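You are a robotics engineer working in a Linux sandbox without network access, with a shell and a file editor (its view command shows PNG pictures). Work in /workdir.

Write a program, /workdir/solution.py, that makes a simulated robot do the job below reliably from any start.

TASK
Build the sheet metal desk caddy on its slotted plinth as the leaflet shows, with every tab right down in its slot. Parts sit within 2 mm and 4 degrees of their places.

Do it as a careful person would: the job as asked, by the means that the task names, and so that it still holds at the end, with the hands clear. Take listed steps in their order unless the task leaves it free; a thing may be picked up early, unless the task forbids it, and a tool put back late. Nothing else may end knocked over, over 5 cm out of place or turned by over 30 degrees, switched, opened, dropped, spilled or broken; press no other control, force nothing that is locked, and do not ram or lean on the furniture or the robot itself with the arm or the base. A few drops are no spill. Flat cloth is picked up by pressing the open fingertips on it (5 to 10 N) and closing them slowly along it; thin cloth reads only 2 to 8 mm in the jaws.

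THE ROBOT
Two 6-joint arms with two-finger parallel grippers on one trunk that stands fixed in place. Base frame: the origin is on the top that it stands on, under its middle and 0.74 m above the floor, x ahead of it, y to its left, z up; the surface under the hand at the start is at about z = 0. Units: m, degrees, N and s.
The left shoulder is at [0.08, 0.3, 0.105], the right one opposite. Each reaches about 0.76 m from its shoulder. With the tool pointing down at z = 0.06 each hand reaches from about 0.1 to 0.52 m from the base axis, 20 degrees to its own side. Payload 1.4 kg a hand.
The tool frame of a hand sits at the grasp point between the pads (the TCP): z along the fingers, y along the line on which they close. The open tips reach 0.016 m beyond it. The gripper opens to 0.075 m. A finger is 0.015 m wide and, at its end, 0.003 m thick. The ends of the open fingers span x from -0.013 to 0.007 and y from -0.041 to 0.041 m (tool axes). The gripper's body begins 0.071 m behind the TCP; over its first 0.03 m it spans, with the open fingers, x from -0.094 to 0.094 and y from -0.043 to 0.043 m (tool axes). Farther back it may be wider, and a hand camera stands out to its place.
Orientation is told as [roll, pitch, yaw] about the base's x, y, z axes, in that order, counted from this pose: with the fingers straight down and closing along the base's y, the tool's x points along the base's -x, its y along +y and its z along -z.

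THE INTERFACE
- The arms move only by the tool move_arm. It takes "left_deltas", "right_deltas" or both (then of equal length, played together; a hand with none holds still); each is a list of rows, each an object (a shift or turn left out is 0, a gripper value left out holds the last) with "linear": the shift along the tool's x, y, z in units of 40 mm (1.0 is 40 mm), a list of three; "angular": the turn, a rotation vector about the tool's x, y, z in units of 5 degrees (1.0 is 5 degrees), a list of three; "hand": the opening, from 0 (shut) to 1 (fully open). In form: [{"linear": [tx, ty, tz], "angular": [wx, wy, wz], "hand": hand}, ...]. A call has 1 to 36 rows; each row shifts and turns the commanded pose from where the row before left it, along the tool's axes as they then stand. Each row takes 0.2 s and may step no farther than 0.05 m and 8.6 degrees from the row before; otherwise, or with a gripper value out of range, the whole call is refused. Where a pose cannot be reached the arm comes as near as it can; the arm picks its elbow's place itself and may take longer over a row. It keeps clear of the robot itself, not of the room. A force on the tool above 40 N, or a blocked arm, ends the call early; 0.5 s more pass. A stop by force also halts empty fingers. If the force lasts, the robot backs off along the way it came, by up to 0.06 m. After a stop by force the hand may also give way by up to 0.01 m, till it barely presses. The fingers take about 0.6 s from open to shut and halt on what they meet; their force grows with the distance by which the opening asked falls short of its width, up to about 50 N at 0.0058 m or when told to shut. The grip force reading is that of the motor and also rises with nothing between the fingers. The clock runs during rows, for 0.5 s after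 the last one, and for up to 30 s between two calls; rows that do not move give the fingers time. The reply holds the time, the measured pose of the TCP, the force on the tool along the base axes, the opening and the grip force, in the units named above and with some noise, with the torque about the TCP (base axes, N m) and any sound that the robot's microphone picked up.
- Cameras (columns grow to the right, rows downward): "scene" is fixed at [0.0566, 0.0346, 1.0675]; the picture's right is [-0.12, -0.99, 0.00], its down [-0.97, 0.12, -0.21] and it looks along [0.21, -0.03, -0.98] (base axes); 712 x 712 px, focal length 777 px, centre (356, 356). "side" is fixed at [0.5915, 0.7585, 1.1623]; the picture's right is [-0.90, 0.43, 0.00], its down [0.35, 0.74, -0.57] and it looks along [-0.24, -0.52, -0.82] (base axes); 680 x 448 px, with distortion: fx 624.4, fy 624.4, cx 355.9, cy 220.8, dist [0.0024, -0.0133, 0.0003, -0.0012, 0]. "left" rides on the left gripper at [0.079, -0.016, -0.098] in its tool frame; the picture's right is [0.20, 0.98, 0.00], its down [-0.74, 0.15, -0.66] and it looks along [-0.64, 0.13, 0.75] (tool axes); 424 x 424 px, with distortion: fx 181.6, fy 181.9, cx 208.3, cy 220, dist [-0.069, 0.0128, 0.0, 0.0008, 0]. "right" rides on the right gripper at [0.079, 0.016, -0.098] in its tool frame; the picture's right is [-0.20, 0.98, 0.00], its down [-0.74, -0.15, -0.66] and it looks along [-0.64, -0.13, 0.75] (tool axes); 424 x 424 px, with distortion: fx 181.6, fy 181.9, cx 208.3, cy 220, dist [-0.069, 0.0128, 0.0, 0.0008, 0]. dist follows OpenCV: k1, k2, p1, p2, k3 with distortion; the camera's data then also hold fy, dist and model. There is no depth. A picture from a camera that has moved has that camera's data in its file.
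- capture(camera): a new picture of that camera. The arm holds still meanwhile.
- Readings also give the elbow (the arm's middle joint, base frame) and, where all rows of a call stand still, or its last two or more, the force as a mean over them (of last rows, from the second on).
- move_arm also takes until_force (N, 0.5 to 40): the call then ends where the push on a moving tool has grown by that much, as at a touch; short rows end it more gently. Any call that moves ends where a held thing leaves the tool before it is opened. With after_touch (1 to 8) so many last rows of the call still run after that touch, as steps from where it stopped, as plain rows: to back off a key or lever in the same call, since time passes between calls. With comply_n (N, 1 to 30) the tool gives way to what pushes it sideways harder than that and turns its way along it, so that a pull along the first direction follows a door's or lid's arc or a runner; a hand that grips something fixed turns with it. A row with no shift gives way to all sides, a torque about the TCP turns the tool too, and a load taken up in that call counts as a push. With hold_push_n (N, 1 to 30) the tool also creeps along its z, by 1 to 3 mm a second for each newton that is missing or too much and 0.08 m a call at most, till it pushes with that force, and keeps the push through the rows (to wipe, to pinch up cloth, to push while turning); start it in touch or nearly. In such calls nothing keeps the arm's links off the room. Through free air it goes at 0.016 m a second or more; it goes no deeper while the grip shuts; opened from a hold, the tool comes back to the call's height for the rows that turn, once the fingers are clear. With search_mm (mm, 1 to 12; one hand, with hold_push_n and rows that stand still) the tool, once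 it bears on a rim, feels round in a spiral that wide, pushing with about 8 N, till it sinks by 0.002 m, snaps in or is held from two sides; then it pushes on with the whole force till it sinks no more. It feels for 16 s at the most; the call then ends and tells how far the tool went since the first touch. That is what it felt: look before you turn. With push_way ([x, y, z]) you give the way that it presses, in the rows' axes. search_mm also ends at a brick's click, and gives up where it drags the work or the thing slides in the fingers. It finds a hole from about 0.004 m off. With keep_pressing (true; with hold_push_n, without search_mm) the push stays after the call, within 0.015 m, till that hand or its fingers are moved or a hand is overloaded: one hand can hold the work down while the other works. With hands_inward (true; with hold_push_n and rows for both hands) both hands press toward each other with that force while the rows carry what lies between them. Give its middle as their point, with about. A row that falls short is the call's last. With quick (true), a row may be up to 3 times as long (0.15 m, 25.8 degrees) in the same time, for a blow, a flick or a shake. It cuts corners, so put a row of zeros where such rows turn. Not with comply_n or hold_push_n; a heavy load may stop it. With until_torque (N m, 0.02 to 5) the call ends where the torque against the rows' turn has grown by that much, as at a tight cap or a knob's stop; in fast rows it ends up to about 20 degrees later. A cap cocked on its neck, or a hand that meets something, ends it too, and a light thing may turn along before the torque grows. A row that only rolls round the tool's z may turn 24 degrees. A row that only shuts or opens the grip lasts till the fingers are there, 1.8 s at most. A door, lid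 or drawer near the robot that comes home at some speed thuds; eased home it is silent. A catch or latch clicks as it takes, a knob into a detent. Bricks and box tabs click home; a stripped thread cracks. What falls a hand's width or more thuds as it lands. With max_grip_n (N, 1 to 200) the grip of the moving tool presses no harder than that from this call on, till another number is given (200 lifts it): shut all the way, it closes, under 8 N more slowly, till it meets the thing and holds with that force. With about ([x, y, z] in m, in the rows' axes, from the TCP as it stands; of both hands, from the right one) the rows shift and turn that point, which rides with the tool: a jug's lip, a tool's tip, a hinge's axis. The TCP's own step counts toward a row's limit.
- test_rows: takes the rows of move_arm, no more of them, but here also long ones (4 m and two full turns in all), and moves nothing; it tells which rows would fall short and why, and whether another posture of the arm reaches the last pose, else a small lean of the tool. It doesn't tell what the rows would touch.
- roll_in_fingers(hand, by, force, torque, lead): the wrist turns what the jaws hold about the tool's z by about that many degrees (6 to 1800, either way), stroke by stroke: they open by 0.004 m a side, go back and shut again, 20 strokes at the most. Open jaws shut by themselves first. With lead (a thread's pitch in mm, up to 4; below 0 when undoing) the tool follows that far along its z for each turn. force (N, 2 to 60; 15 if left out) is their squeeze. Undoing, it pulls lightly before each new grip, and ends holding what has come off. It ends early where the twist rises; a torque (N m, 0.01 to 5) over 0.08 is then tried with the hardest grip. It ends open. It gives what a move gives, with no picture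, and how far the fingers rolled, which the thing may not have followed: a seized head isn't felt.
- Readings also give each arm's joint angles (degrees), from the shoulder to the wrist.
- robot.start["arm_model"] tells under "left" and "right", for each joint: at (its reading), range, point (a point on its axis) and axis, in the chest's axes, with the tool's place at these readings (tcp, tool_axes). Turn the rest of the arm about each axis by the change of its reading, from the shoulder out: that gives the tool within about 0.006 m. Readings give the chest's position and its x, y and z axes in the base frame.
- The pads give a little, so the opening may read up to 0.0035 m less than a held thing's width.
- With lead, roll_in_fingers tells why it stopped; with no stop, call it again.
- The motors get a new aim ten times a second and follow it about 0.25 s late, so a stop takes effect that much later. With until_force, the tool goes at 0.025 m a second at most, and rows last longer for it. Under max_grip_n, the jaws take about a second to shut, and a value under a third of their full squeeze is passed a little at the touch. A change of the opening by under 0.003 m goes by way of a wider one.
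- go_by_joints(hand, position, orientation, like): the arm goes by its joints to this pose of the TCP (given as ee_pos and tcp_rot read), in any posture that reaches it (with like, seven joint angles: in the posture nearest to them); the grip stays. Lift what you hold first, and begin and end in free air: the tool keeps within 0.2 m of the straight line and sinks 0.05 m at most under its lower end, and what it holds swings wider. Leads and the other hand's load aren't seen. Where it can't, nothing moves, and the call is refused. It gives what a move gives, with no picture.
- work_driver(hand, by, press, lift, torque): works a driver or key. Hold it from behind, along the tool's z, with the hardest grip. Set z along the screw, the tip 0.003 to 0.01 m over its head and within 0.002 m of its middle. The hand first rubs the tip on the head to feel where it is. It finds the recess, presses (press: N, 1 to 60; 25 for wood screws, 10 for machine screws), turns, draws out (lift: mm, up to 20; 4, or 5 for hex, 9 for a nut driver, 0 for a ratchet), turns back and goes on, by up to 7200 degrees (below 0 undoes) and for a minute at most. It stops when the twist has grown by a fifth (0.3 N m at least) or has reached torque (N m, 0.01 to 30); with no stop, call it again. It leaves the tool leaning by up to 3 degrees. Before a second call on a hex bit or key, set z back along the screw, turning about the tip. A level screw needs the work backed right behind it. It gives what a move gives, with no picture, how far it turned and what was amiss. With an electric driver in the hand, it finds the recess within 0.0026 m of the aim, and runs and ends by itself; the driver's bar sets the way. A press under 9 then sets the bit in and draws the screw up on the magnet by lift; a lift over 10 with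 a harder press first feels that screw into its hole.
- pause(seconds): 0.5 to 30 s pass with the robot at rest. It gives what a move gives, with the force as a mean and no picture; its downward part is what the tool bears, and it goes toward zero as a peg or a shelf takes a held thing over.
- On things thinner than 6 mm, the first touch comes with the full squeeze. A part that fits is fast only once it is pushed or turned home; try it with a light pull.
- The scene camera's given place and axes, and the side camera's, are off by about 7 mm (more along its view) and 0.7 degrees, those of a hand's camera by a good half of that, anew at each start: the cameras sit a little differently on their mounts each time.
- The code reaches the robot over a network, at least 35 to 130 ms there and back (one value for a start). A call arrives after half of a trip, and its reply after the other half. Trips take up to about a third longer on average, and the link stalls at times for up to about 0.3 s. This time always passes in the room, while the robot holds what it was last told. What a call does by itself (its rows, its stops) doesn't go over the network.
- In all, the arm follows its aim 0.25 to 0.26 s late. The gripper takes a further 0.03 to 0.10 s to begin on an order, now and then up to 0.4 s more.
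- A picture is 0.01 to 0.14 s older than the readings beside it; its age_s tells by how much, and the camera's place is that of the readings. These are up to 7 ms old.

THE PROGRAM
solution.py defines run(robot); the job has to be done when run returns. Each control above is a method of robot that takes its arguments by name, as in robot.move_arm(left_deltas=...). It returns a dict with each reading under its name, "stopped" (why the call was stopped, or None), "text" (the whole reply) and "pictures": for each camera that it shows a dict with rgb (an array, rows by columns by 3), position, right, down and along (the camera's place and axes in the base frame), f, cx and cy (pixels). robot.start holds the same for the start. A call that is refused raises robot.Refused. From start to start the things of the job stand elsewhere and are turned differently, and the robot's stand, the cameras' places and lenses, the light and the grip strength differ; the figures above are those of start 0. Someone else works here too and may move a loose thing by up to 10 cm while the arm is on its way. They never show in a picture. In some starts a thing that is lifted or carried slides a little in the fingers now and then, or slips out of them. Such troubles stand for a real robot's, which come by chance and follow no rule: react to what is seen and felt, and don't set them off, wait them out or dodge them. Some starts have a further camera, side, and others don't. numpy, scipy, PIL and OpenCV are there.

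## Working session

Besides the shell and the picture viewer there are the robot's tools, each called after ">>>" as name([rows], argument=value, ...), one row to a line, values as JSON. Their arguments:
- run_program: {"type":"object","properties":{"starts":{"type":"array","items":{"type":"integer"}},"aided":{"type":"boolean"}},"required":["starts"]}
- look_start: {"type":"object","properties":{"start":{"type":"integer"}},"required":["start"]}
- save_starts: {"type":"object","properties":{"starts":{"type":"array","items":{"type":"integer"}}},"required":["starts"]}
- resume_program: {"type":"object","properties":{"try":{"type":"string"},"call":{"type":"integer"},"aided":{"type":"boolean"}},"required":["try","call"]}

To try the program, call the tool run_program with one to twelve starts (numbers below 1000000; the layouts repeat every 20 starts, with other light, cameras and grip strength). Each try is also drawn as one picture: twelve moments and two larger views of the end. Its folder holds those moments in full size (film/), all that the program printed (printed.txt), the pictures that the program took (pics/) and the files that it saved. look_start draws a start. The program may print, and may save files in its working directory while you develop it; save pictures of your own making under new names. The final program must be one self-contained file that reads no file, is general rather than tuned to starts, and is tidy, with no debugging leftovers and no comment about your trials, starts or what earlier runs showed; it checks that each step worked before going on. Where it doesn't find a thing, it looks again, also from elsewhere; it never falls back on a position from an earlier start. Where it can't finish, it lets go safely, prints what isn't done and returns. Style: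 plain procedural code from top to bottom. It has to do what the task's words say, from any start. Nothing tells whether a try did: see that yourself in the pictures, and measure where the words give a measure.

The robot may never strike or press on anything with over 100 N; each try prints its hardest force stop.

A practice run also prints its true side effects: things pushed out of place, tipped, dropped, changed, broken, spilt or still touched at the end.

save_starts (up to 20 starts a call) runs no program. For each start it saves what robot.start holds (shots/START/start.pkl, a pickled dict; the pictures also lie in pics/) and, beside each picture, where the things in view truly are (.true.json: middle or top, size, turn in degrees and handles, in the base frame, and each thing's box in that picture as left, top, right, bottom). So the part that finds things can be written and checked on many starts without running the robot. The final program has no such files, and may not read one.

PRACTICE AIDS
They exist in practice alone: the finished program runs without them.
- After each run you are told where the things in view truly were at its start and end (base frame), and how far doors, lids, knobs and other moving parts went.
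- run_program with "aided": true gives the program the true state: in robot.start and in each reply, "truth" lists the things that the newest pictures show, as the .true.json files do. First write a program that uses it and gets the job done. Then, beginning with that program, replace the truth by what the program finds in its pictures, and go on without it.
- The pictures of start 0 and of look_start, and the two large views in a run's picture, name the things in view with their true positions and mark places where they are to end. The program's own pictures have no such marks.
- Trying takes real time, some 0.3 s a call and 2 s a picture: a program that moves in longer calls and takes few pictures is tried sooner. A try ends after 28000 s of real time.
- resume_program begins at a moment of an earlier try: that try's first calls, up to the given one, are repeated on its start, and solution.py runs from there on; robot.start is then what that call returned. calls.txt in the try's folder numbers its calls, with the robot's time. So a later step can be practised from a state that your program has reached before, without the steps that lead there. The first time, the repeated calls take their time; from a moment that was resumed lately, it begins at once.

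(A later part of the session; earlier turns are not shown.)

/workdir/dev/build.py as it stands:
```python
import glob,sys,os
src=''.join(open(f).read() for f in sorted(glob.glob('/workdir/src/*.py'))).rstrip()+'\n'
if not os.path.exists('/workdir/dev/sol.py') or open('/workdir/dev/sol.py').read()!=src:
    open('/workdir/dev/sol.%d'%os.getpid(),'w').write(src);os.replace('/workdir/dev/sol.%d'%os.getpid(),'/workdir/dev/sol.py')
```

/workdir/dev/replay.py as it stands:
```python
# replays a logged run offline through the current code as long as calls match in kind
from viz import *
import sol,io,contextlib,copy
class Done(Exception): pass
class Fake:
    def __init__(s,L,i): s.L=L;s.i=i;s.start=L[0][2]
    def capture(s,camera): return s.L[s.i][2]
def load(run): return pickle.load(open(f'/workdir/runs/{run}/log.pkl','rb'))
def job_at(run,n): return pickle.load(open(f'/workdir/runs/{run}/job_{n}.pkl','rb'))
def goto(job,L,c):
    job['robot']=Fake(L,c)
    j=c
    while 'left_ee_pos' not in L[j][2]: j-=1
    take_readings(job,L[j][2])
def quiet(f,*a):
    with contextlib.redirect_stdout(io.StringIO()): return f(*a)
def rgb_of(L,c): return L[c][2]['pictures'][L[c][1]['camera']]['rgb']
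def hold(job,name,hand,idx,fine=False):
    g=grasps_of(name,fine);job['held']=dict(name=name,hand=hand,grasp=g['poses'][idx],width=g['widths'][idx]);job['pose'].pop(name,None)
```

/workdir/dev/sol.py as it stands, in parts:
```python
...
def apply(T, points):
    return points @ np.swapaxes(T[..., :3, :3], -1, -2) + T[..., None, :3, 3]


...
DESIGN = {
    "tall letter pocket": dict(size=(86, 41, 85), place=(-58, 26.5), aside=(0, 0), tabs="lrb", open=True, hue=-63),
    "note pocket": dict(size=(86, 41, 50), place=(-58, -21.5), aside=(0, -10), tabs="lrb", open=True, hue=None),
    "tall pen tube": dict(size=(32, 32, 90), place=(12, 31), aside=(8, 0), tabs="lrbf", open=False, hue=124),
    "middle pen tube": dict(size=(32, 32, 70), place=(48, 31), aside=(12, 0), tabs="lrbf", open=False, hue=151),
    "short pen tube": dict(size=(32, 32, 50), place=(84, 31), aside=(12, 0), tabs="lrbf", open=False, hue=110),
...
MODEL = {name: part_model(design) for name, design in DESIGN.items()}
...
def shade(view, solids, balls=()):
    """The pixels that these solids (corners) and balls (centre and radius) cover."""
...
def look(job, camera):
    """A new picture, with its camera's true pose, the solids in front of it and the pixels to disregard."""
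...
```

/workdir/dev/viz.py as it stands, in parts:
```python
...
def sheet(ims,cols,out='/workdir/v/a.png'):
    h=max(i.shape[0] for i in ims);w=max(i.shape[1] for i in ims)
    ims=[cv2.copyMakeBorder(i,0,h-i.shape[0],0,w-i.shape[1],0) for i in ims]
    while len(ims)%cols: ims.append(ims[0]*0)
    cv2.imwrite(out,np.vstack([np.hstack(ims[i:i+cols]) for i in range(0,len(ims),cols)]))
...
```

```bash
cd /workdir; grep -n "BUILD clip" -A32 runs/018_start7/printed.txt | cut -d- -f2- | cut -c1-150; grep -n "BUILD short" -A30 runs/018_start11/printed.txt | cut -d- -f2- | cut -c1-150
```

```text
837:[587] ==== BUILD clip well cpu 74
[588] DEV travel right 1 [-3.82 -2.84 -1.63 -1.1  -0.45 -0.3 ]
[589] DEV confirm clip well 0.98 [ 0.0075 -0.0053  0.    ]
[589] DEV confirm ticket pocket 0.99 [-0.  0.  0.]
[589] DEV stage 3 9 2.107190306126477
[589] DEV plan clip well left 0.002 [ 11.55  17.    21.94  11.77   0.   179.61] True t 682.6
[589] DEV gap 8.0 8.0
[590] DEV travel left 1 [ 2.11  1.22 -2.17  0.26 -0.18  0.01]
[591] DEV pick 0.97 0.89 [-4.59 -1.32 -2.17  0.05  0.27  0.31]
[593] DEV pick 0.97 0.88 [-4.29 -2.41 -1.88 -0.03  0.3   0.18]
[595] DEV down [ 0.33 -1.62  0.04 -0.04 -0.08  0.38]
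[597] DEV lifted 0.0012
[598] DEV fresh 0.76 0.94 99 None
[598] DEV held 0.76 0.94 99 [ 0.13  0.15  0.36 -0.36 -0.03 -0.2 ]
[598] DEV stage 3 1 1.274006
[598] DEV goes to True [ 0.33  -0.075  0.018] 1.3
[599] DEV travel left 4 [-2.66 -1.56 -5.52  0.83 -0.56 -0.48]
[600] DEV fresh 0.65 0.88 83 was 0.64
[600] DEV held 0.64 0.86 82 [-0.25  0.18  0.34  0.08 -0.12 -0.02]
[600] DEV asm 0.77 0.93 532 [ 4.59 -0.    1.13 -0.   -0.02 -0.37]
[600] DEV sight [-4.61  5.59 26.4   0.96  0.68  0.69] tips [-4.71  5.72 26.4 ] F [ 2.1 -3.1  0.3]
[601] DEV hover [ 0.18 -1.72 13.3  -0.84 -0.08  0.03]
[602] DEV hover [-1.3   0.48 13.18 -0.13  0.17 -0.26]
[603] DEV   bear 8.2 sank 7.1 [ 1.5 -1.1  0.3]
[604] DEV   bear 3.5 sank 1.5 [ 0.2 -0.6  2.4]
[605] DEV   bear 3.5 sank 4.4 [ 0.8 -2.   0.7]
[606] DEV   bear 3.5 sank 1.5 [ 1.7 -3.1  2.2]
[607] DEV   bear 3.5 sank 0.4 [ 1.8 -1.1  2.5]
[608] DEV held 0.63 0.69 9 [-0.    0.02  0.11 -0.1   0.22  0.16]
[609] The clip well: it doesn't show in the fingers as it did.
[609] DEV stage 3 1 1.2992573
[609] DEV goes to True [ 0.335 -0.075  0.018] 1.3
[610] DEV travel left 1 [ 0.87 -1.    0.7  -0.1  -0.04  0.21]
203:[144] ==== BUILD short pen tube cpu 29
[145] DEV travel left 1 [-2.79 -0.47 -1.89  0.62 -0.28  0.27]
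[146] DEV confirm short pen tube 0.99 [0.0018 0.0036 0.    ]
[146] DEV confirm clip well 0.97 [ 0.0071 -0.0037  0.    ]
[146] DEV confirm ticket pocket 0.98 [-0.  0.  0.]
[146] DEV stage 5 19 1.7422020302878485
[146] DEV plan short pen tube right 0.032 [  0.     0.91  44.94  -5.89  -5.89 -89.86] True t 225.8
[146] DEV gap 8.0 8.0
[147] DEV travel right 1 [ 0.93  1.52 -4.01 -0.96 -0.07  0.05]
[148] DEV pick 1.00 0.99 [ 2.41  0.76 -1.92 -0.14  0.06  0.08]
[150] DEV down [0.53 0.05 0.48 0.19 0.19 0.11]
[152] DEV lifted 0.031
[153] DEV fresh 0.65 0.82 103 None
[153] DEV held 0.65 0.82 103 [-0.99  0.01  0.68  0.15  0.11  0.03]
[153] DEV stage 5 3 6.6069264
[153] DEV stage 101 20 4.9100757
[153] DEV goes to False [ 0.155 -0.09   0.008] 4.9
[154] DEV travel right 1 [-2.33  1.34 -1.02 -0.17 -0.28 -0.24]
[155] DEV held 0.64 0.84 105 [-0.03 -0.05 -0.    0.04  0.08 -0.1 ]
[158] DEV   bear 6.0 sank 4.6 [ 0.5 -0.7  3.3]
[159] DEV   bear 3.5 sank 0.2 [0.3 0.6 5.6]
[161] DEV gap 8.0 8.0
[164] DEV travel right 1 [ 0.06  0.14  0.81 -0.04  0.26  0.14]
[165] DEV confirm short pen tube 0.99 [ 0.0018 -0.      0.    ]
[165] DEV confirm clip well 0.98 [ 0.0071 -0.0037  0.    ]
[165] DEV confirm ticket pocket 0.98 [-0.  0.  0.]
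[165] DEV stage 5 21 1.7376429902182684
[165] DEV plan short pen tube right 0.032 [-0.91  0.   44.94  0.   -7.5   0.  ] True t 257.8
[165] DEV gap 8.0 8.0
[166] DEV travel right 1 [-1.67 -1.63 -4.71  0.35 -0.26 -0.09]
[167] DEV pick 0.99 0.95 [-0.72 -1.07  1.5  -0.22 -0.39  0.36]
```

```bash
cd /workdir/dev; export OMP_NUM_THREADS=1; cat > t29.py <<'E'
# pictures from several runs: run:call ...
from replay import *
S=float(sys.argv[1]);cols=int(sys.argv[2]);box=eval(sys.argv[3]);ims=[];Ls={}
for a in sys.argv[4:]:
    run,c=a.split(':');c=int(c);run=run.replace('s','_start')
    if run not in Ls: Ls[run]=load(run)
    im=rgb_of(Ls[run],c)[...,::-1]
    if box: im=im[box[1]:box[3],box[0]:box[2]]
    im=cv2.resize((255*(im/255)**.75).astype(np.uint8),None,fx=S,fy=S,interpolation=cv2.INTER_CUBIC);cv2.putText(im,a,(5,20),0,.6,(0,0,255),2);ims.append(im)
sheet(ims,cols)
E
grep -n "DEV held" ../runs/018_start7/printed.txt | awk -F'[][]' '$2>100 && $2<140 || $2>390 && $2<412' | cut -c1-80;  grep -n "DEV held" ../runs/018_start10/printed.txt | awk -F'[][]' '$2>160 && $2<190' | cut -c1-80; grep -n "DEV held" ../runs/018_start6/printed.txt | awk -F'[][]' '$2>110 && $2<190' | cut -c1-80
```

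```text
151:[112] DEV held 0.68 0.93 154 [-0.4  -0.31  0.82  0.37  0.02  0.81]
155:[114] DEV held 0.77 0.88 129 [ 0.04  0.04 -0.11 -0.06 -0.09  0.07]
162:[119] DEV held 0.72 0.81 87 [ 0.04 -0.01 -0.02  0.06  0.1  -0.02]
169:[124] DEV held 0.72 0.85 93 [-0.02  0.    0.03 -0.01 -0.01  0.  ]
176:[129] DEV held 0.73 0.83 93 [-0.   -0.02 -0.01  0.02 -0.    0.05]
183:[133] DEV held 0.76 0.92 108 [ 1.44  0.16  0.36  0.16 -4.01 -0.2 ]
190:[138] DEV held 0.79 0.91 104 [-0.02  0.01  0.01  0.09 -0.08 -0.13]
560:[394] DEV held 0.71 0.85 108 [-0.42  0.08 -2.2  -0.13 -0.85  0.38]
564:[396] DEV held 0.71 0.83 85 [-0.07 -0.08  0.07  0.06  0.05  0.25]
572:[401] DEV held 0.50 0.77 40 [ 0.64 -0.02 -2.02 -0.12  0.37  0.1 ]
580:[406] DEV held 0.59 0.85 44 [ 1.43 -0.06 -0.19  0.29 -0.19 -0.05]
588:[411] DEV held 0.53 0.75 46 [-0.21 -0.    0.01  0.2  -0.01  0.15]
247:[170] DEV held 0.64 0.86 118 [-1.13 -0.64  1.32  0.65  0.2   0.12]
252:[172] DEV held 0.48 0.68 66 [-0.08 -0.06  0.07  0.03  0.16  0.14]
260:[177] DEV held 0.48 0.51 24 [-0.37  0.41  0.52 -0.61 -0.22  0.15]
265:[180] DEV held 0.56 0.73 73 [ 1.58  0.34 -1.76 -0.89  1.56  0.27]
273:[185] DEV held 0.47 0.50 22 [-2.    0.    2.16  0.19 -1.44 -0.03]
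278:[188] DEV held 0.50 0.66 65 [-0.06 -0.06  0.02 -0.08  0.12  0.02]
153:[112] DEV held 0.62 0.81 130 [ 0.25 -0.09 -0.18  0.07 -0.2   0.57]
159:[116] DEV held 0.63 0.82 126 [-0.06 -0.03  0.11 -0.02 -0.07 -0.06]
166:[121] DEV held 0.64 0.80 123 [ 0.02  0.01 -0.    0.02 -0.03 -0.05]
173:[126] DEV held 0.65 0.85 127 [-0.01 -0.01  0.02  0.    0.06  0.06]
180:[131] DEV held 0.67 0.85 127 [ 0.08  0.02 -0.05  0.05 -0.1   0.03]
187:[136] DEV held 0.66 0.85 127 [-0.02 -0.01  0.03 -0.02  0.   -0.1 ]
194:[141] DEV held 0.65 0.86 129 [-0.04  0.01 -0.04 -0.    0.04 -0.07]
201:[146] DEV held 0.65 0.86 129 [ 0.09  0.04 -0.09  0.01  0.01  0.07]
208:[151] DEV held 0.64 0.87 130 [-0.04 -0.03  0.04 -0.    0.07  0.01]
216:[157] DEV held 0.64 0.86 129 [-0.09 -0.03  0.12 -0.02 -0.05 -0.12]
223:[162] DEV held 0.64 0.83 124 [ 0.04  0.02 -0.07 -0.01  0.06  0.07]
230:[167] DEV held 0.63 0.85 127 [ 0.03  0.04 -0.04  0.   -0.02 -0.12]
237:[172] DEV held 0.63 0.84 126 [-0.12 -0.04  0.14  0.02  0.09  0.05]
246:[180] DEV held 0.62 0.82 113 [-0.2  -0.06  0.13 -0.09  0.25 -0.05]
```

```bash
cd /workdir/dev; export OMP_NUM_THREADS=1; python t29.py 2.0 4 "(110,90,290,290)" 018s7:114 018s7:129 018s7:133 018s7:406 018s7:600 018s7:608 018s10:172 018s10:177 018s11:319 018s11:324 018s6:146 018s6:184
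```

```text
(no output)
```

View /workdir/v/a.png

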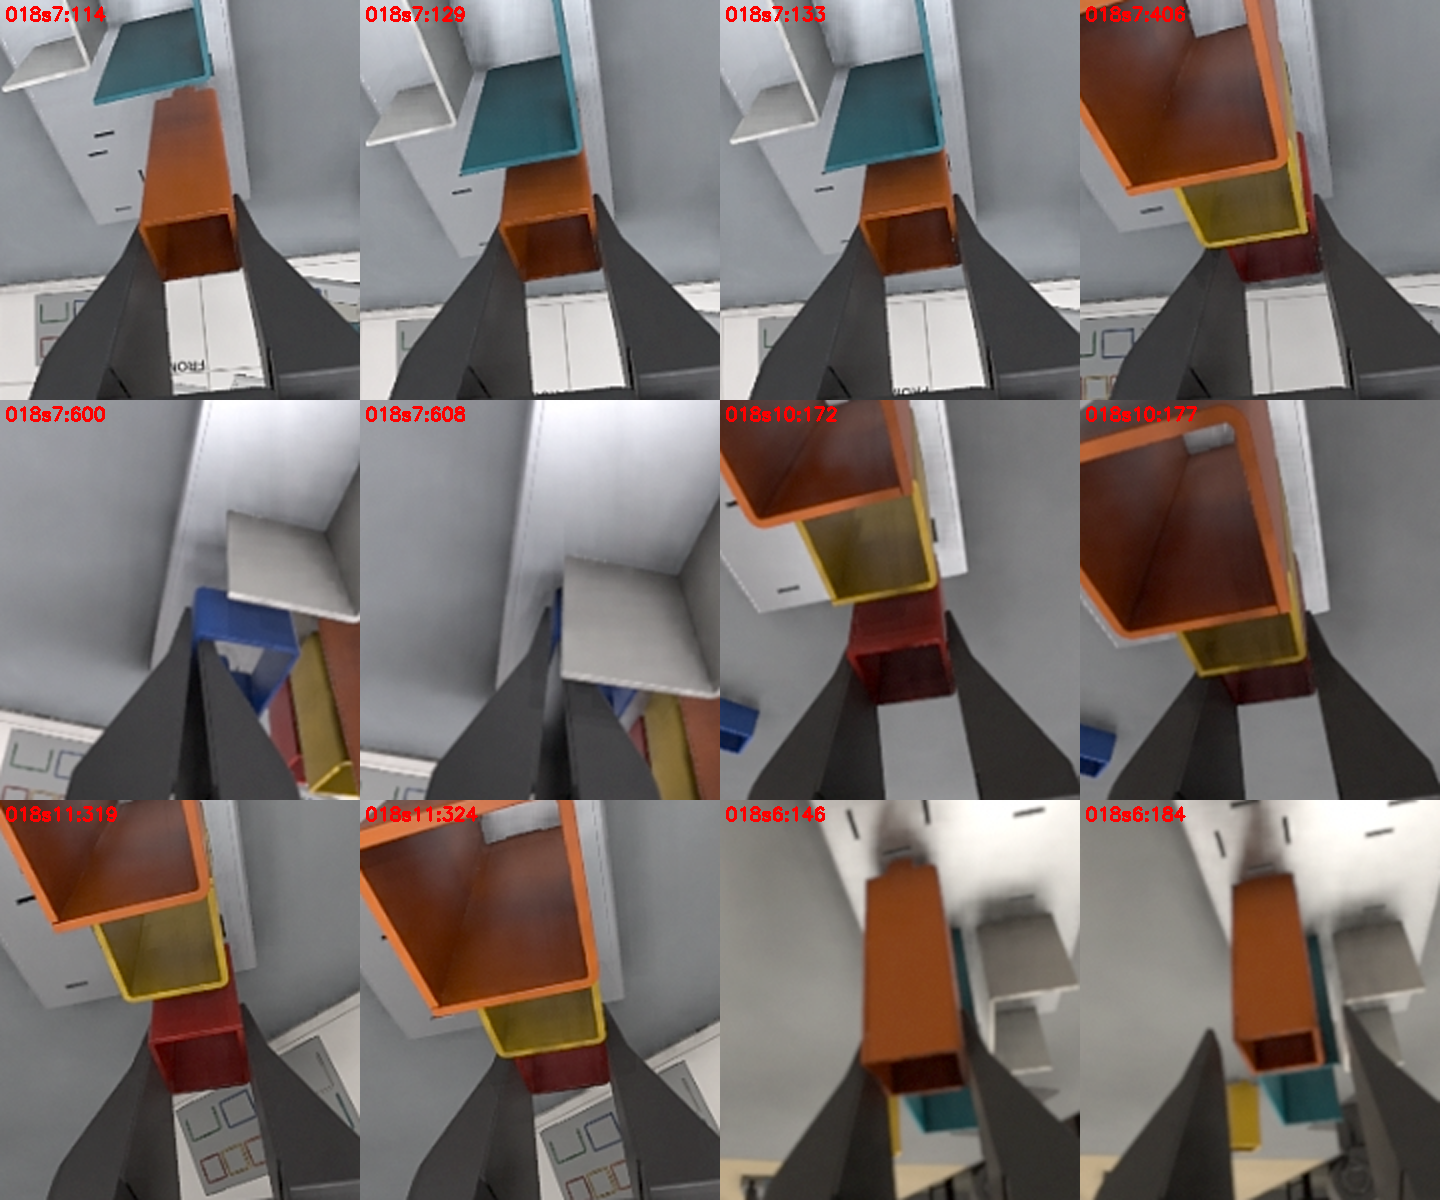

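```bash
cd /workdir; grep -h "BUILD tall pen" -A82 runs/018_start6/printed.txt | grep "miss\|sight\|check\|left\|asm" | cut -c1-140 | tail -42;  grep -h "^\[18[0-4]\]" runs/018_start6/printed.txt | cut -c1-140
```

```text
[100] DEV travel left 2 [-2.99 -0.05  1.7   0.8   0.16  0.21]
[112] DEV asm 0.60 0.76 337 [-2.96 -4.08 -1.87 -0.25  0.23  0.62]
[112] DEV sight [-12.83  -4.76  21.82   0.4    0.4   -1.72] tips [-12.89  -4.71  21.82] F [ 0.6 -0.4 -0.4]
[116] DEV asm 0.58 0.75 307 [-0.35  0.21 -1.67 -0.2   0.31 -0.17]
[116] DEV sight [ 2.2   1.55  8.42 -0.56 -0.13  0.5 ] tips [2.22 1.47 8.42] F [1.4 0.4 3. ]
[116] DEV miss [2.44 1.44] step [-1.43 -1.01] lift 12.8
[121] DEV asm 0.58 0.75 307 [-0.71  0.33 -2.08 -0.21  0.28 -0.17]
[121] DEV sight [ 2.74  0.79  8.43 -0.52 -0.04  0.53] tips [2.75 0.71 8.43] F [0.4 0.9 5.5]
[121] DEV miss [2.98 0.68] step [-1.8  -0.48] lift 15.9
[126] DEV asm 0.58 0.75 311 [-1.53 -0.37 -1.83 -0.2   0.24  0.01]
[126] DEV sight [ 1.49 -0.24  8.29 -0.32 -0.32 -0.06] tips [ 1.54 -0.28  8.29] F [2.1 2.  4.6]
[126] DEV miss [ 1.69 -0.31] step [-0.9   0.21] lift 14.7
[131] DEV asm 0.58 0.74 302 [-1.12 -0.32 -1.77 -0.14  0.22  0.02]
[131] DEV sight [ 0.72  0.56  8.48  0.44 -0.13 -0.12] tips [0.74 0.63 8.48] F [1.2 1.6 4.2]
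[131] DEV miss [1.01 0.59] step [-0.56 -0.41] lift 14.3
[136] DEV asm 0.58 0.73 299 [-1.99 -0.24 -2.19 -0.18  0.29 -0.01]
[136] DEV sight [-0.07 -0.65  8.45 -0.11  0.2   0.06] tips [-0.1  -0.67  8.45] F [1.6 1.  5.8]
[136] DEV miss [ 0.17 -0.7 ] step [0.02 0.49] lift 16.2
[141] DEV asm 0.58 0.77 312 [-1.64 -0.11 -1.93 -0.13  0.24 -0.02]
[141] DEV sight [ 0.41 -0.49  8.32  0.11 -0.16  0.36] tips [ 0.43 -0.48  8.32] F [1.8 0.7 5.4]
[141] DEV miss [ 0.63 -0.5 ] step [-0.3   0.49] lift 15.8
[146] DEV asm 0.58 0.74 304 [-1.51 -0.02 -1.84 -0.22  0.29  0.02]
[146] DEV sight [-0.8   0.54  8.54 -0.29  0.23 -0.2 ] tips [-0.83  0.5   8.54] F [0.2 0.2 5.2]
[146] DEV miss [-0.52  0.45] step [ 0.5  -0.17] lift 15.5
[151] DEV asm 0.59 0.75 307 [-1.61 -0.26 -1.83 -0.09  0.18 -0.02]
[151] DEV sight [ 0.14  0.2   8.32  0.12 -0.17  0.1 ] tips [0.16 0.22 8.32] F [1.8 1.6 6.8]
[151] DEV miss [0.35 0.19] step [-0.11 -0.13] lift 17.5
[180] DEV held 0.62 0.82 113 [-0.2  -0.06  0.13 -0.09  0.25 -0.05]
[180] DEV asm 0.56 0.74 312 [-2.03 -0.24 -2.34  0.02  0.18  0.06]
[180] DEV sight [ 1.17 -0.35  0.17 -0.95 -0.67 -0.48] tips [ 1.26 -0.49  0.17] F [ 1.1 -0.1 11.1]
[180] DEV seated after 11 misses
[181] DEV gap 8.0 8.0
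[184] DEV left 0.71 0.81 160
[184] DEV asm 0.62 0.80 375 [-1.25 -0.27 -1.36 -0.23  0.16 -0.14]
[184] DEV check [-2.32  1.17  0.47  0.08  1.2   2.  ] [-2.49  1.18  0.48]
[184] The tall pen tube: it came out of its slots again.
```

```bash
cd /workdir/dev; export OMP_NUM_THREADS=1; cat viz.py | head -40; cat > t30.py <<'E'
from replay import *
np.set_printoptions(linewidth=200,suppress=True,precision=0)
import glob
for run in ['017_start%d'%i for i in range(4)]+['018_start%d'%i for i in range(4,12)]:
    L=load(run);job=job_at(run,min(int(f.split('_')[-1][:-4]) for f in glob.glob(f'/workdir/runs/{run}/job_*')))
    c=[i for i,(n,k,o) in enumerate(L) if n=='capture' and k['camera']=='scene'][2]
    goto(job,L,c);view=look(job,'scene');quiet(note_parts,job,view,list(DESIGN))
    image=cv2.GaussianBlur(view["image"], (0, 0), 0.7);tint=(image[..., 1] + 1j * image[..., 2]) / (image[..., 0] + 15)
    out=[]
    for n in ('short pen tube','tall pen tube','middle pen tube'):
        if n not in job['pose']: out.append('-');continue
        m=shade(view,[apply(job['pose'][n],MODEL[n]['hull'])])&(np.abs(tint)>.12)
        out.append('%s'%np.percentile(np.degrees(np.angle(tint[m])),[2,10,50,90,98]))
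    print(run,*out)
E
python t30.py
```

```text
import sys;sys.path.insert(0,'/workdir/dev')
import build
from sol import *
import pickle,json
np.set_printoptions(precision=3,suppress=True,linewidth=170)
NONE=np.zeros((0,6,4));I4=np.eye(4)
def nice(v): return np.round(np.r_[v[:3]/MM,v[3:]/DEG],2)
def draw(rgb,view,items,box=None,S=4,gamma=.75,wire=()):
    """items: (model,T_cam,screens)"""
    pts=[];
    for m,T,sc in items:
        s=visible_edges(view,m,T,sc);pts.append((project(view,apply(T,s[0])),s[4]))
    if box is None:
        a=pts[0][0];box=[*np.maximum(a.min(0)-10,0).astype(int),*(a.max(0)+10).astype(int)]
    im=rgb[box[1]:box[3],box[0]:box[2],::-1];im=(255*(im/255)**gamma).astype(np.uint8)
    im=cv2.resize(im,None,fx=S,fy=S,interpolation=cv2.INTER_CUBIC)
    f=lambda p:tuple(int(x) for x in np.round(((p-box[:2])+.5)*S*16-8))
    for a,o in pts:
        for p,k in zip(a,o): cv2.circle(im,f(p),18,(255,0,255) if k else (255,255,0),-1,cv2.LINE_AA,4)
    for B in wire:
        for i in range(8):
            for b in (1,2,4):
                if not i&b:
                    L=project(view,np.linspace(B[i],B[i|b],6))
                    for p,q in zip(L,L[1:]): cv2.line(im,f(p),f(q),(0,255,0),1,cv2.LINE_AA,4)
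    return im
def sheet(ims,cols,out='/workdir/v/a.png'):
    h=max(i.shape[0] for i in ims);w=max(i.shape[1] for i in ims)
    ims=[cv2.copyMakeBorder(i,0,h-i.shape[0],0,w-i.shape[1],0) for i in ims]
    while len(ims)%cols: ims.append(ims[0]*0)
    cv2.imwrite(out,np.vstack([np.hstack(ims[i:i+cols]) for i in range(0,len(ims),cols)]))
def caps(run):
    L=pickle.load(open(f'/workdir/runs/{run}/log.pkl','rb'));out={}
    for i,(n,k,o) in enumerate(L):
        if 'clock' in o: last=o
        if n=='capture': out[i]=(k['camera'],o['pictures'][k['camera']],last)
    return out
def plots(rows,W=1300,H=170):
    """rows: list of lists of series"""
    ims=[]
017_start0 [109. 110. 111. 112. 112.] [116. 119. 124. 125. 126.] [139. 141. 148. 150. 151.]
017_start1 [109. 109. 110. 111. 111.] [118. 120. 123. 124. 125.] [143. 146. 149. 150. 151.]
017_start2 [109. 110. 111. 111. 112.] [118. 120. 125. 126. 127.] [140. 142. 148. 151. 154.]
017_start3 [108. 109. 110. 111. 112.] [115. 118. 121. 123. 124.] [142. 145. 148. 150. 153.]
018_start4 - [117. 120. 122. 124. 125.] [139. 141. 148. 150. 150.]
018_start5 [109. 109. 110. 112. 113.] [116. 117. 121. 123. 125.] [142. 145. 150. 152. 153.]
018_start6 [109. 110. 111. 111. 112.] [120. 121. 123. 125. 126.] [141. 144. 148. 150. 153.]
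018_start7 [109. 109. 110. 111. 111.] [116. 120. 122. 125. 126.] [140. 141. 148. 156. 160.]
018_start8 [107. 108. 110. 110. 111.] [118. 120. 123. 126. 126.] [140. 144. 149. 153. 154.]
018_start9 [109. 110. 111. 111. 112.] [117. 120. 123. 125. 126.] [146. 147. 150. 152. 153.]
018_start10 [109. 110. 110. 111. 111.] [113. 116. 121. 122. 123.] [142. 145. 148. 150. 151.]
018_start11 [109. 109. 110. 111. 111.] [118. 119. 123. 125. 125.] [142. 144. 147. 150. 150.]
```

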